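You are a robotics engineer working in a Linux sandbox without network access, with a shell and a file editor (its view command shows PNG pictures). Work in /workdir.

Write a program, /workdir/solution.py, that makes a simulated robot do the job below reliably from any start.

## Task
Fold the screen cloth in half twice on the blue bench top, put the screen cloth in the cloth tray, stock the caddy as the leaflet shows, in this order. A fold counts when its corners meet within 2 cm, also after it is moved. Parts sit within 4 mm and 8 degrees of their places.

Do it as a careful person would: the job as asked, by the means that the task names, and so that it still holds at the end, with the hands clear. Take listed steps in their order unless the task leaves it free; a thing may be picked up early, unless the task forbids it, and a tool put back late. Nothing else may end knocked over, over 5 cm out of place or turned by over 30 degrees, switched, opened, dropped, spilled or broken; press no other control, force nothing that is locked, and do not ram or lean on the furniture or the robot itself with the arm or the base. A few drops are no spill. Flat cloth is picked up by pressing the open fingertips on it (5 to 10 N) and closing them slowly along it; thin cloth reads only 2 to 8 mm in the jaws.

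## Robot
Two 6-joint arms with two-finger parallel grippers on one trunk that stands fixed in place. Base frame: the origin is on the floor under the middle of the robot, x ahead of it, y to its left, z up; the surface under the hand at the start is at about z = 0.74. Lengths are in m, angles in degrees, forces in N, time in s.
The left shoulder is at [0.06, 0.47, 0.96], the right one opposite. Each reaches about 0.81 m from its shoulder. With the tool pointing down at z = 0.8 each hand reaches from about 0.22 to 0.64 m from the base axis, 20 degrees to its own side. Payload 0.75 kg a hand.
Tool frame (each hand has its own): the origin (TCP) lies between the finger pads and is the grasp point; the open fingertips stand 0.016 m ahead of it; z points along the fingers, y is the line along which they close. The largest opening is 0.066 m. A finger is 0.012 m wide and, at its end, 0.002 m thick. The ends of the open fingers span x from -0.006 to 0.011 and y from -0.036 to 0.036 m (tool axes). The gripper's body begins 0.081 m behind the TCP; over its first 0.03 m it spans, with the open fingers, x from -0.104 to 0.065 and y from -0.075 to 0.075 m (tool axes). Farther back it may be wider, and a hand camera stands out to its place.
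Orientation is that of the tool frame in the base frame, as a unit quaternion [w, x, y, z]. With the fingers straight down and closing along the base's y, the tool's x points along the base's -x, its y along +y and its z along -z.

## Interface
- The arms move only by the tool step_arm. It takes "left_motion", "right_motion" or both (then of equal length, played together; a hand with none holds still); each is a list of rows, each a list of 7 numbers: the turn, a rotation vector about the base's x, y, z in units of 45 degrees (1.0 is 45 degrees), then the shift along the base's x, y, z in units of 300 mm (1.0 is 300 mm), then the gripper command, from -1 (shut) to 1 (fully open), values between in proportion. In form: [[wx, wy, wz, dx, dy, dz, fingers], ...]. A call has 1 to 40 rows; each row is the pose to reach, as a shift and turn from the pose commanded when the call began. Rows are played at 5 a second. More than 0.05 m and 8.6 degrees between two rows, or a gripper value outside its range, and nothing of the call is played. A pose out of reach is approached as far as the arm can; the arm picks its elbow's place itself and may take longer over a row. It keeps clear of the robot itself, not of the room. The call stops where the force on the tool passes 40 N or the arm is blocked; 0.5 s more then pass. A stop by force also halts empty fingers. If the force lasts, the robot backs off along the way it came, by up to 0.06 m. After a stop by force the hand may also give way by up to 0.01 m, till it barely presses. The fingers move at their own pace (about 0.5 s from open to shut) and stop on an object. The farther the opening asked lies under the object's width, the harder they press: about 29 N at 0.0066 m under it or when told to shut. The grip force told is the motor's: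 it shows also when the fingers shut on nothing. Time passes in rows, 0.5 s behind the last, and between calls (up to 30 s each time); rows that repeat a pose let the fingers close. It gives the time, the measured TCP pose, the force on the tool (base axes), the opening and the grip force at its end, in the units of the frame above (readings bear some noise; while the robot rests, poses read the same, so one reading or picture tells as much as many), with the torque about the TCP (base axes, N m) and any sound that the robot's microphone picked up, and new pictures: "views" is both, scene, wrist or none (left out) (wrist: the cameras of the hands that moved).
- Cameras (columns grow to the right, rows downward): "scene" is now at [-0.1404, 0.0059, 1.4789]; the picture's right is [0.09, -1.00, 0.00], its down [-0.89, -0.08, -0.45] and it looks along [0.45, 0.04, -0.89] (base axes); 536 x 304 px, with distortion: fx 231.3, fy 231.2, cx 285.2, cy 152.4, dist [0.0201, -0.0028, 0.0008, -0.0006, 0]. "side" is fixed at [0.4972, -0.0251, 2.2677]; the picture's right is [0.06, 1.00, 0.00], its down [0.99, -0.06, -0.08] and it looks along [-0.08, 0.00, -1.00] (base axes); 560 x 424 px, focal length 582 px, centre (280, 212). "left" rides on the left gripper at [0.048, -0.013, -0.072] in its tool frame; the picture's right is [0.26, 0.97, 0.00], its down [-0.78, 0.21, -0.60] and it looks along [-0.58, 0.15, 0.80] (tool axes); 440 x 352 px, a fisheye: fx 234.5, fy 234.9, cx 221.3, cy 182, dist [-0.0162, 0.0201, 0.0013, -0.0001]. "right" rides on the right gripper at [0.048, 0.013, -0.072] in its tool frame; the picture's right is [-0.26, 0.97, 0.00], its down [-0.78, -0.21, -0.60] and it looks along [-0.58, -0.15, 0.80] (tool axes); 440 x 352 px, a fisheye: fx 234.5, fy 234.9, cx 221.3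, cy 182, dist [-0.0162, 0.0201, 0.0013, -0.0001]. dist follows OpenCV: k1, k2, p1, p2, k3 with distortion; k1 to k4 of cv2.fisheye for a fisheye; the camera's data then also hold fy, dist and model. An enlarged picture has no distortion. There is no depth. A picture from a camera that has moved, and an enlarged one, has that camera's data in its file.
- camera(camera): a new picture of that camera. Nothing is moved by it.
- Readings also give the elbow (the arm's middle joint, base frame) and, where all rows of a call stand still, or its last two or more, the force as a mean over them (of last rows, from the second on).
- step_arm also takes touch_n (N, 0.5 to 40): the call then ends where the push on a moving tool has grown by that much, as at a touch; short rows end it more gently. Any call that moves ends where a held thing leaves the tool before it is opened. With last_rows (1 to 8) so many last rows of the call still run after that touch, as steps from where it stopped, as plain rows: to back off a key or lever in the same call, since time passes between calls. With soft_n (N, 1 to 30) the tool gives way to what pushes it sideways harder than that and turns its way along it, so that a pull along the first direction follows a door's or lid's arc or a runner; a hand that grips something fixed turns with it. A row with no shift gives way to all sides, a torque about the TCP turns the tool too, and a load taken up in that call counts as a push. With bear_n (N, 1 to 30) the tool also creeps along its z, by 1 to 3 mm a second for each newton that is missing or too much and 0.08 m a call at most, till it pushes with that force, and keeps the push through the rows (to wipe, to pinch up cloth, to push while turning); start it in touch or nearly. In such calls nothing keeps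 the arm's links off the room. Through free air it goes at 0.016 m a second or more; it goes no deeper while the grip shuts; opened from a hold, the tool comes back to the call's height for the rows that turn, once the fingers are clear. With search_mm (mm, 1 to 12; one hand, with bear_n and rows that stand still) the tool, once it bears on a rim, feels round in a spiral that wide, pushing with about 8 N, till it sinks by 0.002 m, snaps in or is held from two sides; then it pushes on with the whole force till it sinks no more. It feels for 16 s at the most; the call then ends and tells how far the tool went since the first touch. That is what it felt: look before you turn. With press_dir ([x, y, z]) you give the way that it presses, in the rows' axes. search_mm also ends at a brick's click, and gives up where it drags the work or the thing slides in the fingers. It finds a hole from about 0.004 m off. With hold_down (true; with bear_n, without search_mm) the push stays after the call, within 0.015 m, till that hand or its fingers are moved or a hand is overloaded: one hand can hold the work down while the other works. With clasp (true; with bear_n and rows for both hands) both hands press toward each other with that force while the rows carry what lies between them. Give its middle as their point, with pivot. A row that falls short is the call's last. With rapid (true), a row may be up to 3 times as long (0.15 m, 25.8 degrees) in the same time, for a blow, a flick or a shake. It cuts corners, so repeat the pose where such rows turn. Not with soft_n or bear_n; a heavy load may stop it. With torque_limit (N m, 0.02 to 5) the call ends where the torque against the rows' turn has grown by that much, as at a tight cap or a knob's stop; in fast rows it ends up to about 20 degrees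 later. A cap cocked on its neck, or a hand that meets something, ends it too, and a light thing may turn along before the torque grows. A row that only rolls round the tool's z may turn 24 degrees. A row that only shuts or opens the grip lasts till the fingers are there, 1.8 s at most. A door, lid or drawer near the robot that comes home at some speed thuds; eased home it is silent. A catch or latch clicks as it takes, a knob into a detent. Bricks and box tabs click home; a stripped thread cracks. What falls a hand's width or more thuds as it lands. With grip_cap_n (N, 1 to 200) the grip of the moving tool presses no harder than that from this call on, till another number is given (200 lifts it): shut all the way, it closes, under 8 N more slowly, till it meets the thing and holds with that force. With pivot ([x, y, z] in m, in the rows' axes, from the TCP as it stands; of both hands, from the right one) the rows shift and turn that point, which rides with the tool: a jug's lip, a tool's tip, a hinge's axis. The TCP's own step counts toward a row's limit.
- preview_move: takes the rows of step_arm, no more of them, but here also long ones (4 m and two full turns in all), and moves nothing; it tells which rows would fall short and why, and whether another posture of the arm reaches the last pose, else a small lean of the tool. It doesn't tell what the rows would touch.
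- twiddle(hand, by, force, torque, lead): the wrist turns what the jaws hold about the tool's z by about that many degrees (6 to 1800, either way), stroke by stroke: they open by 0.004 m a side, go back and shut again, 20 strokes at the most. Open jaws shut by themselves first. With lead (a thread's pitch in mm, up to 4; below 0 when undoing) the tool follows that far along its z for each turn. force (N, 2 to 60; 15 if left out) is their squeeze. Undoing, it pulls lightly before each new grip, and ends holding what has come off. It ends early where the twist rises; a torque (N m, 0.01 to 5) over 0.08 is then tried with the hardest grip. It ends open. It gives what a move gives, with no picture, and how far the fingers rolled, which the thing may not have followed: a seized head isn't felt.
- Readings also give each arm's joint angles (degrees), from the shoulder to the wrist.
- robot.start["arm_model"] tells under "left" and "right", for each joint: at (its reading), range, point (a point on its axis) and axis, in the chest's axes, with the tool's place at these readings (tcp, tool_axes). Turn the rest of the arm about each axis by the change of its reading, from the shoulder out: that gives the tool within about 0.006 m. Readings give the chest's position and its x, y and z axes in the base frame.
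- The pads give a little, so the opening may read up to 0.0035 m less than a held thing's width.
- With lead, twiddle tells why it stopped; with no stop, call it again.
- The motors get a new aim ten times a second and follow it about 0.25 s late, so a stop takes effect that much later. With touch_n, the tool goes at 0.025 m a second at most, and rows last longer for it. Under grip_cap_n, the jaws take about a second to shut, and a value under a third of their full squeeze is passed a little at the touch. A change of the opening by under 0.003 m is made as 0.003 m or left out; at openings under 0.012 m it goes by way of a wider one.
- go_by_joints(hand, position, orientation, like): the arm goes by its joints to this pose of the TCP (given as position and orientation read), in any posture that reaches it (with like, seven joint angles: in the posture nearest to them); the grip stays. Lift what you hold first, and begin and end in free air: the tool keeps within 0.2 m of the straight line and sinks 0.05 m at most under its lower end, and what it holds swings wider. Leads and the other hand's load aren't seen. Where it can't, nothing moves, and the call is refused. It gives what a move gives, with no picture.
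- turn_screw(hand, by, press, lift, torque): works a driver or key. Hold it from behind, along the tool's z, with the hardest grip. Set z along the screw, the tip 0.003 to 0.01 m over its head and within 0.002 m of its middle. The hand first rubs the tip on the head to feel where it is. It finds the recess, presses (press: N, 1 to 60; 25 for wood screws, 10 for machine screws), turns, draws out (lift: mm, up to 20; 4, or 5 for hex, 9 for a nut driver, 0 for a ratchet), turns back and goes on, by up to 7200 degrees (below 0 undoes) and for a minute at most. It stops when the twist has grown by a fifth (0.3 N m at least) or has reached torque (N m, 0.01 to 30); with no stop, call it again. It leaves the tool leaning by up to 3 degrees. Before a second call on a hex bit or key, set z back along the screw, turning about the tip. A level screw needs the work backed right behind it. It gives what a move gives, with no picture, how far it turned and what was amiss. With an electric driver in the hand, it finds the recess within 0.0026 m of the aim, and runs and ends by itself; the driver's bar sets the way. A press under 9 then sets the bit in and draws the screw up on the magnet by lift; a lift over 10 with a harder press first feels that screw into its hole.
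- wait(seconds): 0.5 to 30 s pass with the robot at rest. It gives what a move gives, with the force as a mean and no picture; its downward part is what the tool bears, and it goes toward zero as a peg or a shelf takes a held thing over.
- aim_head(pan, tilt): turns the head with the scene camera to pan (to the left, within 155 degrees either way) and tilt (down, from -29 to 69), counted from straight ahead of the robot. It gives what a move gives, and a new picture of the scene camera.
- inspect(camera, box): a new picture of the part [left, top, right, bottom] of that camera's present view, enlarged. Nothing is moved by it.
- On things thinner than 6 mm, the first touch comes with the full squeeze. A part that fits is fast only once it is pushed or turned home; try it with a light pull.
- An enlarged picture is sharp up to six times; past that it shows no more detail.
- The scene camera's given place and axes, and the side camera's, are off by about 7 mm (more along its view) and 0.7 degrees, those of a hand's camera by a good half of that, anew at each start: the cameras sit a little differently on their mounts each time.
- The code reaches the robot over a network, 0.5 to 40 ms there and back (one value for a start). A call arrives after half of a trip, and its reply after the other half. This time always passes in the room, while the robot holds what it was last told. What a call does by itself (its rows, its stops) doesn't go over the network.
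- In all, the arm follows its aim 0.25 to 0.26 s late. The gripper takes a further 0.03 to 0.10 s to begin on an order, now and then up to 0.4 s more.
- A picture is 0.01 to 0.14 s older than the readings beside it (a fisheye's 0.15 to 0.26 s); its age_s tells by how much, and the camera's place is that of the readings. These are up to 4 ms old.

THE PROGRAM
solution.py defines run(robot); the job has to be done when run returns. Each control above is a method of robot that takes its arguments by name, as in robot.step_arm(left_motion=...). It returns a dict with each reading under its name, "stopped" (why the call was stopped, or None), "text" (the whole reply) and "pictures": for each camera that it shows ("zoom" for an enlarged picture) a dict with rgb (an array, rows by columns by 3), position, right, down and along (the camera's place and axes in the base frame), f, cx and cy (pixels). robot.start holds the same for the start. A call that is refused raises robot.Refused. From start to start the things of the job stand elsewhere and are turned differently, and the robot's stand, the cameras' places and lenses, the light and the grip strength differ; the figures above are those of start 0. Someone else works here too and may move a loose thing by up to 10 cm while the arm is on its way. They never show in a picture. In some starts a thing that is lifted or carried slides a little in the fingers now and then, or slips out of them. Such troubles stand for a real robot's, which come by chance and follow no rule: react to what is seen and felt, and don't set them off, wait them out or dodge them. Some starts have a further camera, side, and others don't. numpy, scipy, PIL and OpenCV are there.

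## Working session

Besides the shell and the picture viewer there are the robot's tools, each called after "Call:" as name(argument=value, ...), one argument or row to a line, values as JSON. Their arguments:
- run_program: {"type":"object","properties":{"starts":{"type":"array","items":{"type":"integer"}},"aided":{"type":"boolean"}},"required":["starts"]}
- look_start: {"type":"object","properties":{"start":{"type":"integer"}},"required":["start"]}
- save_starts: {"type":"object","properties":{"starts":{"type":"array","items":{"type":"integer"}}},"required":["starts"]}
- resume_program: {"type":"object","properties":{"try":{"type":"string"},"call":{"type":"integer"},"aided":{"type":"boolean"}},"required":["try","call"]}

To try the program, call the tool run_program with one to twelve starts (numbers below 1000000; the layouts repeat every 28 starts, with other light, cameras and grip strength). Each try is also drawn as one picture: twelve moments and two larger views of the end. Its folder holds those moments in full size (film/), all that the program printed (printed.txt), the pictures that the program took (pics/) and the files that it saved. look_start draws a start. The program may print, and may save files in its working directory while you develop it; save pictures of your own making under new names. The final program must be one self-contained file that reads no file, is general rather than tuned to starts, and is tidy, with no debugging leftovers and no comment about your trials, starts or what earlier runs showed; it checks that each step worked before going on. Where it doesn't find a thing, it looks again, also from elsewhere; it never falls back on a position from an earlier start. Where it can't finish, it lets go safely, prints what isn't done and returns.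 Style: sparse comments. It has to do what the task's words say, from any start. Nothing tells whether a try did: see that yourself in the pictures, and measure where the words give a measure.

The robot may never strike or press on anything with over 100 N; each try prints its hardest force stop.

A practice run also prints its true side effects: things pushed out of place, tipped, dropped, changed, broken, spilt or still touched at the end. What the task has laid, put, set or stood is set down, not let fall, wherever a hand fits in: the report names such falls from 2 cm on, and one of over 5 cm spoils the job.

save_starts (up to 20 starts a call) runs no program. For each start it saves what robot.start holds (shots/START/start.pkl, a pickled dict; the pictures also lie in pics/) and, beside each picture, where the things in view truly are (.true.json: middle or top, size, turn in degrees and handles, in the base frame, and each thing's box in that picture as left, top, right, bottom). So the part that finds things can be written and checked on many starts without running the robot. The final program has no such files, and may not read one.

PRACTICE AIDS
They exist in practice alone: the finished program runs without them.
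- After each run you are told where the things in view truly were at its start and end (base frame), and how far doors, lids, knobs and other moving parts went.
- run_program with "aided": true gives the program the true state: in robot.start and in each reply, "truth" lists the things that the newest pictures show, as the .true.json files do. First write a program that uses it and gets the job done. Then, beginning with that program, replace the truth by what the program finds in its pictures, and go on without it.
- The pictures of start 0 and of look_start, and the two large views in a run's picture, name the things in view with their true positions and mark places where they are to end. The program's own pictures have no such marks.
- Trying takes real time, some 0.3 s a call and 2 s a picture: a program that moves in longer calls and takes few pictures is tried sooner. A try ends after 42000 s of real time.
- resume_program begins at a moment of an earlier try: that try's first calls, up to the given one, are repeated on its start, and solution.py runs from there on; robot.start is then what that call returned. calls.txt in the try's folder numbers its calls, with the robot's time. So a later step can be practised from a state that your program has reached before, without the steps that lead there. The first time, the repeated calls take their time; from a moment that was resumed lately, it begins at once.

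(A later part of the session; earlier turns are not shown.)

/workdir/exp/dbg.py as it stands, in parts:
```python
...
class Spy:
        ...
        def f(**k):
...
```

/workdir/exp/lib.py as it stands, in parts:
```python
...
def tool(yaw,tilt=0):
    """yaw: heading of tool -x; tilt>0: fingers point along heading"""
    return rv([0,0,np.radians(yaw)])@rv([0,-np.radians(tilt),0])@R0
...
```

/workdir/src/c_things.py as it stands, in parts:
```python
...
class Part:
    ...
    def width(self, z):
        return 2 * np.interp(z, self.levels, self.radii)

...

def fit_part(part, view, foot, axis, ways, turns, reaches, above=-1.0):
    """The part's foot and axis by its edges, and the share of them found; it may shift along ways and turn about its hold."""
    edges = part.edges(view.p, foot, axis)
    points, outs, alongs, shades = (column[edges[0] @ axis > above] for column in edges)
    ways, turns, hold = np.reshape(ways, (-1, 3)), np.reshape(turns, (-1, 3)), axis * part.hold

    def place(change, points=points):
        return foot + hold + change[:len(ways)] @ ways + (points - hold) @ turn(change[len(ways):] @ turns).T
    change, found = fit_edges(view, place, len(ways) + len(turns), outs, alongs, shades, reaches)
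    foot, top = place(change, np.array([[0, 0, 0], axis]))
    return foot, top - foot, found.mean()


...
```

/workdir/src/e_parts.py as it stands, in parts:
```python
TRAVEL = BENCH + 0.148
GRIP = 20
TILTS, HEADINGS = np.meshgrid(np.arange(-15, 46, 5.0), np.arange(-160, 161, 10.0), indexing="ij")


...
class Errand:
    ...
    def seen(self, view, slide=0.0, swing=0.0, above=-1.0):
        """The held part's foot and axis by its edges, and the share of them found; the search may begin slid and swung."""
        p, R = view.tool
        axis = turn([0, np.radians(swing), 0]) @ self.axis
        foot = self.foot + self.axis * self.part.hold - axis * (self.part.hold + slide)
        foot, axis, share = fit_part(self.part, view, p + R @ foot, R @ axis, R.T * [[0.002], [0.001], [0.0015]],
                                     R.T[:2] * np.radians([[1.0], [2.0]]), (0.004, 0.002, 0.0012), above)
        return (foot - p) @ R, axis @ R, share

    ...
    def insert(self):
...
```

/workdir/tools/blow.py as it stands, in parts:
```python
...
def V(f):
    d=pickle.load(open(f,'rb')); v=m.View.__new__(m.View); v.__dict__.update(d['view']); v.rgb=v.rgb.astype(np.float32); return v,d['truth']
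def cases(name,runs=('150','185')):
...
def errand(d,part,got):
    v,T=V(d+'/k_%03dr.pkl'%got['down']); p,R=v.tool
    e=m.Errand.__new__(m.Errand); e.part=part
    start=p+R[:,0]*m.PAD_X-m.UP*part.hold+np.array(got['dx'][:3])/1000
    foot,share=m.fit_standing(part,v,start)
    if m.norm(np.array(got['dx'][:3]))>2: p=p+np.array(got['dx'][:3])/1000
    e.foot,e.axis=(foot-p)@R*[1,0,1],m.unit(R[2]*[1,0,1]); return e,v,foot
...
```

```bash
cd /workdir; echo ------; cat tools/blow.py
```

```text
import sys,glob,re,pickle,numpy as np,cv2,types
src=''.join(open(f).read() for f in sorted(glob.glob('/workdir/src/[a-g]_*.py'))); g={'note':lambda *a:None}; exec(src,g); m=types.SimpleNamespace(**g)
def V(f):
    d=pickle.load(open(f,'rb')); v=m.View.__new__(m.View); v.__dict__.update(d['view']); v.rgb=v.rgb.astype(np.float32); return v,d['truth']
def cases(name,runs=('150','185')):
    part=[p for p in m.PARTS if p.name==name][0]
    for d in sorted(sum((glob.glob('/workdir/runs/%s_*'%r) for r in runs),[])):
        cur=None; got=None
        for l in open(d+'/log.txt'):
            if l.startswith('N ---'): cur=name in l
            if cur and l.startswith(('P down','P held','P over')):
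                n=int(re.search(r'#(\d+)',l).group(1)); x=[float(x) for x in re.findall(r'-?\d+\.?\d*',re.sub(r'#\d+','',l))]
                if 'down' in l: got=dict(down=n,dx=x,over=[])
                elif 'held' in l: got['held']=n; got['hx']=x
                else: got['over'].append((n,x))
        if got and got['over']: yield d,part,got
def draw(v,part,foot,axis,img,col):
    p,R=v.tool; f,a=p+R@foot,R@axis; e=part.edges(v.p,f,a)
    for x,y in v.pixel(f+e[0]): cv2.circle(img,(int(x*2+.5),int(y*2+.5)),2,col,-1)
def errand(d,part,got):
    v,T=V(d+'/k_%03dr.pkl'%got['down']); p,R=v.tool
    e=m.Errand.__new__(m.Errand); e.part=part
    start=p+R[:,0]*m.PAD_X-m.UP*part.hold+np.array(got['dx'][:3])/1000
    foot,share=m.fit_standing(part,v,start)
    if m.norm(np.array(got['dx'][:3]))>2: p=p+np.array(got['dx'][:3])/1000
    e.foot,e.axis=(foot-p)@R*[1,0,1],m.unit(R[2]*[1,0,1]); return e,v,foot
if __name__=='__main__':
    ims=[]
    for d,part,got in cases('air blower'):
        if int(d[-3:]) not in(400,395,357,394): continue
        e,v0,f0=errand(d,part,got); v,T=V(d+'/k_%03dr.pkl'%got['held'])
        big=lambda v:cv2.resize(v.rgb[...,::-1].astype(np.uint8),None,fx=2,fy=2)
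        i0=big(v0); draw(v0,part,(f0-v0.tool[0])@v0.tool[1],v0.tool[1][2],i0,(0,255,0))
        img=big(v); img[m.sample(m.likeness(v,'any'),np.stack(np.meshgrid(np.arange(880)/2,np.arange(704)/2),-1))<0.5]//=2
        draw(v,part,e.foot,e.axis,img,(0,255,0))
        fits=[e.seen(v,s,w) for s in(0,.005,.01) for w in(0,-6,6)]; b=max(fits,key=lambda f:f[2]+.1*(f is fits[0])); draw(v,part,b[0],b[1],img,(255,255,0))
        ims.append(np.vstack([i0[100:600,270:630],img[100:600,270:630]]))
    cv2.imwrite('/workdir/v/a.png',np.hstack(ims))
```

```bash
cd /workdir; echo; grep -h -A4 -E '^N ---' runs/185_start39[0-4]/log.txt | grep -E 'N ---|gap' | paste - - | awk '{print $3,$4,$(NF-1),$NF}' | sort | awk '{k=$1" "$2; a[k]=a[k]" | "$3" "$4} END{for(k in a) print k,a[k]}'
```

```text
#195 finger  | 27.6 19.3
#241 inspection  | 24.6 19.9
#222 sticker  | 33.4 19.0
#34 air  | 37.0 16.3
#262 swab  | 24.7 17.6
#148 screen  | 30.4 17.4
#335 inspection  | 26.3 17.5
#272 swab  | 24.8 19.7
#227 inspection  | 24.3 19.2
#170 solvent  | 35.5 19.3
#244 screen  | 30.5 17.1
#242 inspection  | 26.2 19.2
#227 sticker  | 33.8 19.5
#188 air  | 36.0 17.2
#160 solvent  | 35.7 17.3
#276 air  | 37.2 15.4
#271 swab  | 25.0 18.8
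#260 solvent  | 36.1 16.0
#145 screen  | 30.2 17.4
#257 lens  | 19.8 18.7
#246 lens  | 18.2 17.9
#167 solvent  | 35.8 18.5
#381 swab  | 24.9 17.1
#210 sticker  | 33.6 17.0
#207 finger  | 27.8 19.4
#187 air  | 36.2 17.4
#256 lens  | 19.7 19.0
#151 screen  | 30.0 18.8
#353 lens  | 19.6 18.1
#313 sticker  | 33.6 17.7
#175 air  | 35.7 17.6
#294 finger  | 28.0 17.2
#206 finger  | 27.8 18.5
```

```bash
cd /workdir && cat exp/h1.py; cat tools/mk.sh tools/final.py exp/e51.py exp/e61.py exp/e62.py tools/cs.sh tools/tab.py
```

```text
RIG=[None]; KEEP={}; NK=[0]
def keep(tag,v,**k):
    cv2.imwrite('s_%s.png'%tag,v.rgb[...,::-1].astype(np.uint8)); d=dict(v.__dict__); d['rgb']=v.rgb.astype(np.uint8); d['likeness']={}
    pickle.dump(dict(view=d,truth=dict(RIG[0].robot.T),**k),open('k_%s.pkl'%tag,'wb'))
_w=Rig.wrist; _z=Rig.zoom
def _wr(self,h,box=None):
    v=_w(self,h,box); keep('%03d%s'%(self.robot.n,h[0]),v); return v
def _zo(self,p):
    v=_z(self,p); keep('%03dz'%self.robot.n,v); return v
Rig.wrist=_wr; Rig.zoom=_zo
mm=lambda a:' '.join('(%s)'%' '.join('%.0f'%(1000*v) for v in r) for r in a)
SC=[None]
def world(rig):
    """truth -> calibrated frame, by the spread cloth"""
    v,T=SC[0]; C=corners_in(rig,v); C=np.array([C[norm(C-t).argmin()] for t in T]); ang,sh=rigid_fit(T,C)
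    return lambda xy: spun(np.array(xy)[...,:2],ang)+sh
_sc=see_cloth
def see_cloth(rig):
    v=_sc(rig)
    if rig.robot.T['screen cloth']['lies_open']>0.95 or SC[0] is None: SC[0]=v,tc(rig)[:,:2]
    return v
def fmt(a): return ' '.join('%.1f'%x if isinstance(x,float) else str(np.round(x,1)) if isinstance(x,np.ndarray) else str(x) for x in a)
def true_off(rig,p):
    t=rig.robot.T[p.name]; C=rig.robot.T['cleaning caddy']; return 'true %s z%.0f t%d'%(((t['centre'][:2]-spun(p.hole,C['yaw'])-C['centre'][:2])*1000).round(1),(t['foot_top_z'][0]-CADDY_TOP)*1000,t['tilt'])
def note(tag,*a):
    rig=RIG[0]; T=rig.robot.T; n='#%d'%rig.robot.n
    if tag=='tray': t=a[0].tray; log('N tray',n,t and ((t.origin-world(rig)(T['cloth tray inside']['top']))*1000).round(),a[0].edge)
    elif tag=='parts':
        to=world(rig); log('N parts',n,'caddy %.2f'%a[1],((a[0].caddy[:2]-to(T['cleaning caddy']['centre']))*1000).round(),' '.join('%.2f/%.0f'%(e,1000*norm(xy[:2]-to(T[p.name]['centre']))) for p,(xy,e) in a[2].items()))
    elif tag=='cloth':
        f=a[0]; rig.zoom(around(f.xy(0.0),0.2)); t=T['screen cloth']; Q=tc(rig)[[3,0,1,2]]; L=np.c_[f.local(world(rig)(Q)),Q[:,2]-0.741]
        ex=[(np.array([np.nan if y is None else y for y in x])*1000) if isinstance(x,(list,np.ndarray)) else x for x in a[2:]]
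        if a[1] in('f1','take','far'): txt=mm([L[1]-L[0],L[2]-L[3]])+' c3,c2 '+mm(L[[0,3],:2])
        else: txt=mm(L[1:]-L[0])+' max %.0f top %.0f c3 '%(1000*norm(Q[:,None]-Q).max(),t['top_z']*1000-740)+mm(L[:1])
        log('C',a[1],n,txt,fmt(ex))
    elif tag=='hang':
        f=a[0]; rig.zoom(around(f.xy(0.0),0.2)); Q=tc(rig)[[3,0,1,2]]; log('N hang',n,mm(np.c_[f.local(world(rig)(Q)),Q[:,2]-0.741]))
    elif tag=='save': save(*a)
    elif tag=='look': rig.wrist(a[0])
    elif tag=='FAILED': log('FAILED',n,*a)
    elif a and isinstance(a[0],Part): log('P',tag,n,fmt([('%.2f'%x if isinstance(x,float) else x) for x in a[1:]]),true_off(rig,a[0]) if tag in('over','left','trouble','slid','held') else '')
    else: log('N',tag,n,fmt(a))
_run=run
BN=[None]; _bi=Bench.__init__
def _binit(self,rig): _bi(self,rig); BN[0]=self
Bench.__init__=_binit
_ri=Rig.__init__
def _init(self,robot): _ri(self,robot); RIG[0]=self
Rig.__init__=_init
def run(robot):
    _run(Spy(robot)); rig=RIG[0]; rig.aim_head(0,50); rig.zoom(area((0.2,-0.6),(0.7,0.6))); T=rig.robot.T; Q=tc(rig); tr=T['cloth tray inside']['top']
    log('R cloth max %.0f xy %.0f off %s'%(1000*norm(Q[:,None]-Q).max(),1000*norm((Q[:,None]-Q)[...,:2]).max(),mm([np.array(T['screen cloth']['centre'])-tr])),'| parts',*['ok' if norm(T[p.name]['centre'][:2]-spun(p.hole,T['cleaning caddy']['yaw'])-T['cleaning caddy']['centre'][:2])<0.004 and T[p.name]['tilt']<8 and abs(T[p.name]['foot_top_z'][0]-0.745)<0.003 else true_off(rig,p) for p in PARTS])
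def plain(o):
    if isinstance(o,Part): return ('Part',o.name)
    if isinstance(o,(View,Frame,Arm)): return (type(o).__name__,{k:({} if k=='likeness' else v) for k,v in o.__dict__.items()})
    return ('raw',o)
def unplain(o):
    if o[0]=='Part': return [p for p in PARTS if p.name==o[1]][0]
    if o[0]=='raw': return o[1]
    x=globals()[o[0]].__new__(globals()[o[0]]); x.__dict__.update(o[1]); return x
def save(tag,b,*more):
    rig=RIG[0]; b=b or BN[0]; rig.grip({'left':rig.arms['left'].order}); log('SAVE',tag,rig.robot.n)
    pickle.dump(dict(x=rig.calibration.x,arms={h:plain(a) for h,a in rig.arms.items()},whole=plain(rig.whole),head=rig.head,reading={k:v for k,v in rig.reading.items() if k!='pictures'},T=rig.robot.T,sc=(plain(SC[0][0]),SC[0][1]),
      parts={p.name:f for p,f in b.parts.items()},seated=[p.name for p in b.seated],caddy=b.caddy,tray=plain(b.tray),edge=b.edge,more=[plain(m) for m in more]),open('state_%s.pkl'%tag,'wb'))
def restore(robot,tag):
    import glob
    d=pickle.load(open(sorted(glob.glob('/workdir/runs/%s_start%d/state_%s.pkl'%(globals().get('FROM','*'),START,tag)))[0],'rb')); rig=RIG[0]=Rig.__new__(Rig); rig.robot=Spy(robot); rig.robot.T=d['T']
    rig.arms={h:unplain(a) for h,a in d['arms'].items()}; rig.calibration=Calibration(rig.arms); rig.calibration.x=d['x']; rig.calibration.solve(0); rig.whole=unplain(d['whole']); rig.head=d['head']; rig.reading=d['reading']; SC[0]=unplain(d['sc'][0]),d['sc'][1]
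    b=Bench(rig); P={p.name:p for p in PARTS}; b.parts={P[n]:f for n,f in d['parts'].items()}; b.seated=[P[n] for n in d['seated']]; b.caddy=d['caddy']; b.tray=unplain(d['tray']); b.edge=d['edge']
    return rig,b,*[unplain(m) for m in d['more']]
#!/bin/sh
cd /workdir; cat src/[a-g]_*.py exp/dbg.py exp/h1.py "$@" > solution.py; python3 tools/lint.py
import glob,re,sys
src=''.join(open(f).read() for f in sorted(glob.glob('/workdir/src/[a-g]_*.py')))
src=''.join(l for l in src.splitlines(True) if not re.match(r'\s*note\(',l))
open(sys.argv[1] if len(sys.argv)>1 else '/workdir/solution.py','w').write(src)
_dc=do_cloth
def do_cloth(rig,bench,undone):
    try: _dc(rig,bench,undone)
    except Failed as e: note("FAILED",e)
    undone[:]=['x']; raise Failed('end')
_to=take_open_corner
def take_open_corner(rig,frame,corner): return _to(rig,frame,corner,*A['v'][START%len(A['v'])])
FROM='184' if START<388 else '185'
RUN=int(os.getcwd().split('/')[-1].split('_')[0])
if 'v' in A: A=dict(A,**A['v'][((RUN-A['base'])//A.get('n',3))%len(A['v'])])
def tips(rig,tag):
    v=rig.wrist('left'); p=v.pixel(tip_of(rig.pose('left'))); h=75
    z=rig.wrist('left',[p[0]-h*1.25,p[1]-h*1.1,p[0]+h*1.25,p[1]+h*.9]); cv2.imwrite('t_%s.png'%tag,z.rgb[...,::-1].astype(np.uint8))
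def run(robot):
    rig,bench,frame,corner=restore(robot,'strip'); gap=A.get('gap',0.04); inset=A.get('inset',0.014); loose=A.get('loose',0.013)
    def tell(tag):
        rig.zoom(around(frame.xy(0.0),0.2)); Q=tc(rig)[[3,0,1,2]]; L=np.c_[frame.local(world(rig)(Q)),Q[:,2]-0.741]; p=rig.pose('left'); g=rig.gap('left')
        s=frame.local(tip_of(p)); log(tag,mm([L[1]-L[0],L[2]-L[3],L[0,:2],L[3]]),'rear %.1f gap %.1f z %.1f R %s'%((s[0]-g/2)*1000,g*1000,(tip_of(p)[2]-BENCH)*1000,mm([frame.local(tip_of(rig.pose('right')))])))
        if tag in A.get('pics','abcdef'): tips(rig,tag)
    held, back = frame.local(tip_of(rig.pose("right"))), drawn_back(frame)
    straddle(rig, frame, open_corner, corner[0], corner[1] - inset, -1, gap, A.get('lean',2.7), A.get('force',8),A.get('outside',0.005))
    close_by(rig, frame.u, gap, (gap - loose) / 2, lead=A.get('lead',0.004), till=loose); tell('a')
    pose = raised(rig.pose("left"), A.get('rise',0.003))
    rig.move({"left": pose}, pace=0.002)
    rig.move({"left": pose + [*A.get('shift',-0.003) * frame.u, 0, 0, 0, 0]}, {"left": 0.0}, pace=0.002, rest=3); tell('b')
    t, ahead = corner[1] - inset, frame.local(tip_of(rig.pose("left")))[0] - held[0]
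    def both(s, z, ahead, aside=0.0):
        return {"left": open_corner(rig, frame, s + ahead, t + aside, z), "right": closed_corner(rig, frame, s, held[1] + 0.004 + aside, z)}
    together(rig, [both(held[0] + A.get('fw',0.005), 0.03, ahead+A.get('more1',0))], pace=0.01); tell('c')
    together(rig, [both(held[0] - back + 0.02, 0.06, ahead + A.get('more',0.004),-A.get('diag',0)*back)], pace=0.01, rest=2); tell('d')
#!/bin/sh
# compact cloth summary of a run
for d in /workdir/runs/$1_*; do echo "== ${d##*start} $(grep -E '^N (closed|again|cling)' $d/log.txt | sed 's/N //; s/#[0-9]* //' | tr '\n' ' ')"; grep -E "^(C (${2:-f1|take|f2|seen|drawn})|R|FAILED|MOVED|P trouble)" $d/log.txt | grep -v "FAILED.*end" | sed "s/'//g; s/  */ /g; s/\.\([] ]\)/\1/g; s/\[ /[/g; s/^C //; s/ top [0-9]*//; s/c3,c2 //" | cut -c1-${3:-125}; done
import sys,glob,re
for r in sys.argv[1:]:
  for d in sorted(glob.glob(f'/workdir/runs/{r}_*')):
    L=open(d+'/log.txt').read().split('\n'); g=lambda p:[l for l in L if l.startswith(p)]
    num=lambda l:[float(x) for x in re.findall(r'-?\d+\.?\d*',re.sub(r'#\d+|c3|c2|^. f\d','',l))]
    try:
        p=num(g('N pinch')[-1]); t=num(g('C take')[-1]); f=num(g('C far')[-1]); f2=num(g('C f2')[-1]); la=num(g('N laid')[-1]); s=num(g('C seen')[0]); f1=num(g('C f1')[0])
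        print(d[-3:],'pin %.1f %.1f'%(p[0]*1e3,p[1]*1e3),'laid %.1f'%(la[1]*1e3),'back %2.0f'%t[-1],'gap %.1f'%t[-2],'f1 c0 %3.0f %3.0f c1 %3.0f %3.0f'%(f1[0],f1[1],f1[3],f1[4]),'| c0 %3.0f %3.0f'%(t[0],t[1]),'far-c3 %3.0f %3.0f'%(f[-2]-f[6],f[-1]-f[7]),'| seen c0 %3.0f %3.0f c1 %3.0f %3.0f c2 %3.0f %3.0f %3.0f'%(s[0],s[1],s[3],s[4],s[6],s[7],s[8]),len(g('N cling')))
    except Exception as e: print(d[-3:],e)
```

```bash
cd /workdir && python3 - <<'E'
import re
p='src/c_things.py'; s=open(p).read()
s=s.replace('''def fit_part(part, view, foot, axis, ways, turns, reaches, above=-1.0):
    """The part's foot and axis by its edges, and the share of them found; it may shift along ways and turn about its hold."""
    edges = part.edges(view.p, foot, axis)
    points, outs, alongs, shades = (column[edges[0] @ axis > above] for column in edges)
''','''def fit_part(part, view, foot, axis, ways, turns, reaches, above=-1.0, shape=np.eye(3)):
    """The part's foot and axis by its edges, and the share of them found; it may shift along ways and turn about its hold."""
    points, *others = part.edges(view.p, foot, axis)
    points, outs, alongs, shades = (column[points @ axis > above] for column in (points @ shape, *others))
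''')
open(p,'w').write(s)
p='src/e_parts.py'; s=open(p).read()
s=s.replace('''        foot, axis, share = fit_part(self.part, view, p + R @ foot, R @ axis, R.T * [[0.002], [0.001], [0.0015]],
                                     R.T[:2] * np.radians([[1.0], [2.0]]), (0.004, 0.002, 0.0012), above)
''','''        squeezed = R * [1, min(1, (view.gap + PAD_GIVE) / self.part.width(self.part.hold)), 1] @ R.T
        foot, axis, share = fit_part(self.part, view, p + R @ foot, R @ axis, R.T * [[0.002], [0.001], [0.0015]],
                                     R.T[:2] * np.radians([[1.0], [2.0]]), (0.004, 0.002, 0.0012), above, squeezed)
''').replace('GRIP = 20\n','GRIP = 20\nPAD_GIVE = 0.0025\n')
open(p,'w').write(s)
E
cat > /tmp/b2.py <<'E'
import sys; sys.path.insert(0,'/workdir/tools')
from blow import *
res={}
for give in (0.1,0.0035,0.002,0.0005):
    g['PAD_GIVE']=give; out=[]
    for d,part,got in cases('air blower'):
        e,v0,f0=errand(d,part,got); v,T=V(d+'/k_%03dr.pkl'%got['held'])
        fits=[e.seen(v,s,w) for s in(0,.005,.01) for w in(0,-6,6)]; b=max(fits,key=lambda f:f[2]+.1*(f is fits[0]))
        z=(v.tool[0]+v.tool[1]@b[0])[2]-T['air blower']['foot_top_z'][0]
        out.append([*(b[0]-e.foot)*1000,z*1000,b[2]*100,fits[0][2]*100])
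    out=np.array(out); print(give,out.mean(0).round(1),out.std(0).round(1),np.abs(out).max(0).round(1))
E
python3 /tmp/b2.py
```

```text
0.1 [-1.   0.8  2.3 -0.8 33.8 30.8] [0.9 1.3 2.2 2.2 4.3 4. ] [ 3.4  2.7  9.2  4.7 41.9 37.8]
0.0035 [-1.  -0.5  4.3 -2.8 53.9 44.4] [1.1 0.7 2.1 2.8 6.7 6.9] [ 3.5  1.8 10.2  8.4 63.9 63.5]
0.002 [-0.5 -0.3  2.3 -0.8 59.6 58.9] [1.  0.5 1.2 2.1 4.  4. ] [ 2.1  1.3  6.5  4.5 66.7 66.2]
0.0005 [-0.   0.1  0.5  1.  60.1 60.1] [1.  0.4 0.9 2.2 3.3 3.3] [ 2.4  0.9  3.2  5.4 66.2 66.2]
```

```bash
cd /workdir && cat > /tmp/b2.py <<'E'
import sys; sys.path.insert(0,'/workdir/tools')
from blow import *
for P in m.PARTS:
  for give in (0.1,0.001):
    g['PAD_GIVE']=give; out=[]
    for d,part,got in cases(P.name,('185',)):
        e,v0,f0=errand(d,part,got); v,T=V(d+'/k_%03dr.pkl'%got['held'])
        b=e.seen(v)
        z=(v.tool[0]+v.tool[1]@b[0])[2]-T[P.name]['foot_top_z'][0]
        out.append([*(b[0]-e.foot)*1000,z*1000,b[2]*100,(P.width(P.hold)-v.gap)*1000])
    out=np.array(out); print(P.name[:8],give,np.median(out,0).round(1),out.std(0).round(1))
E
python3 /tmp/b2.py
```

```text
screen s 0.1 [-1.5 -0.1 -0.7  0.  44.1  1.9] [0.9 0.9 1.  2.  4.4 0.2]
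screen s 0.001 [-1.3  0.1 -1.4  0.7 42.7  1.9] [0.9 1.  0.9 2.  3.  0.2]
solvent  0.1 [-0.1  0.1  0.9 -0.3 57.4  2.2] [1.  0.9 0.9 1.5 5.3 0.2]
solvent  0.001 [ 0.2 -0.2  0.3 -0.  55.6  2.2] [1.  0.8 0.9 1.7 7.6 0.2]
air blow 0.1 [-0.8  1.3  1.   1.7 31.9  6.8] [0.7 1.4 1.  2.4 4.  0.6]
air blow 0.001 [-0.5 -0.   0.8  1.7 59.2  6.8] [0.9 0.4 1.1 2.  2.5 0.6]
finger c 0.1 [-0.7 -0.7 -1.3  0.7 45.8  1.2] [1.2 1.2 1.  1.7 5.9 0.2]
finger c 0.001 [-0.6 -0.5 -1.3  0.8 45.9  1.2] [1.1 1.1 1.  1.7 5.9 0.2]
sticker  0.1 [-1.  -0.2 -1.1  1.6 57.6  1.5] [1.1 0.5 1.  1.4 3.8 0.2]
sticker  0.001 [-0.9 -0.4 -1.3  2.  54.2  1.5] [1.1 0.5 1.  1.4 7.6 0.2]
inspecti 0.1 [-0.4  0.3 -1.5  1.2 53.9  2.9] [1.  0.7 1.  1.9 5.  0.6]
inspecti 0.001 [-0.   0.3 -2.   1.5 38.1  2.9] [1.2 0.7 0.7 2.2 6.3 0.6]
lens bru 0.1 [ 0.5 -0.4 -1.1  0.6 44.4  1.2] [ 1.4  1.1  0.9  1.3 11.1  0.5]
lens bru 0.001 [ 0.6 -0.4 -1.2  0.6 44.4  1.2] [1.5 1.1 0.9 1.4 9.8 0.5]
swab tub 0.1 [-0.1 -0.1 -0.7  2.1 42.9  1.3] [1.  1.2 0.9 1.5 4.6 0.2]
swab tub 0.001 [-0.1 -0.1 -0.8  2.2 44.1  1.3] [0.9 1.2 0.9 1.5 4.7 0.2]
```

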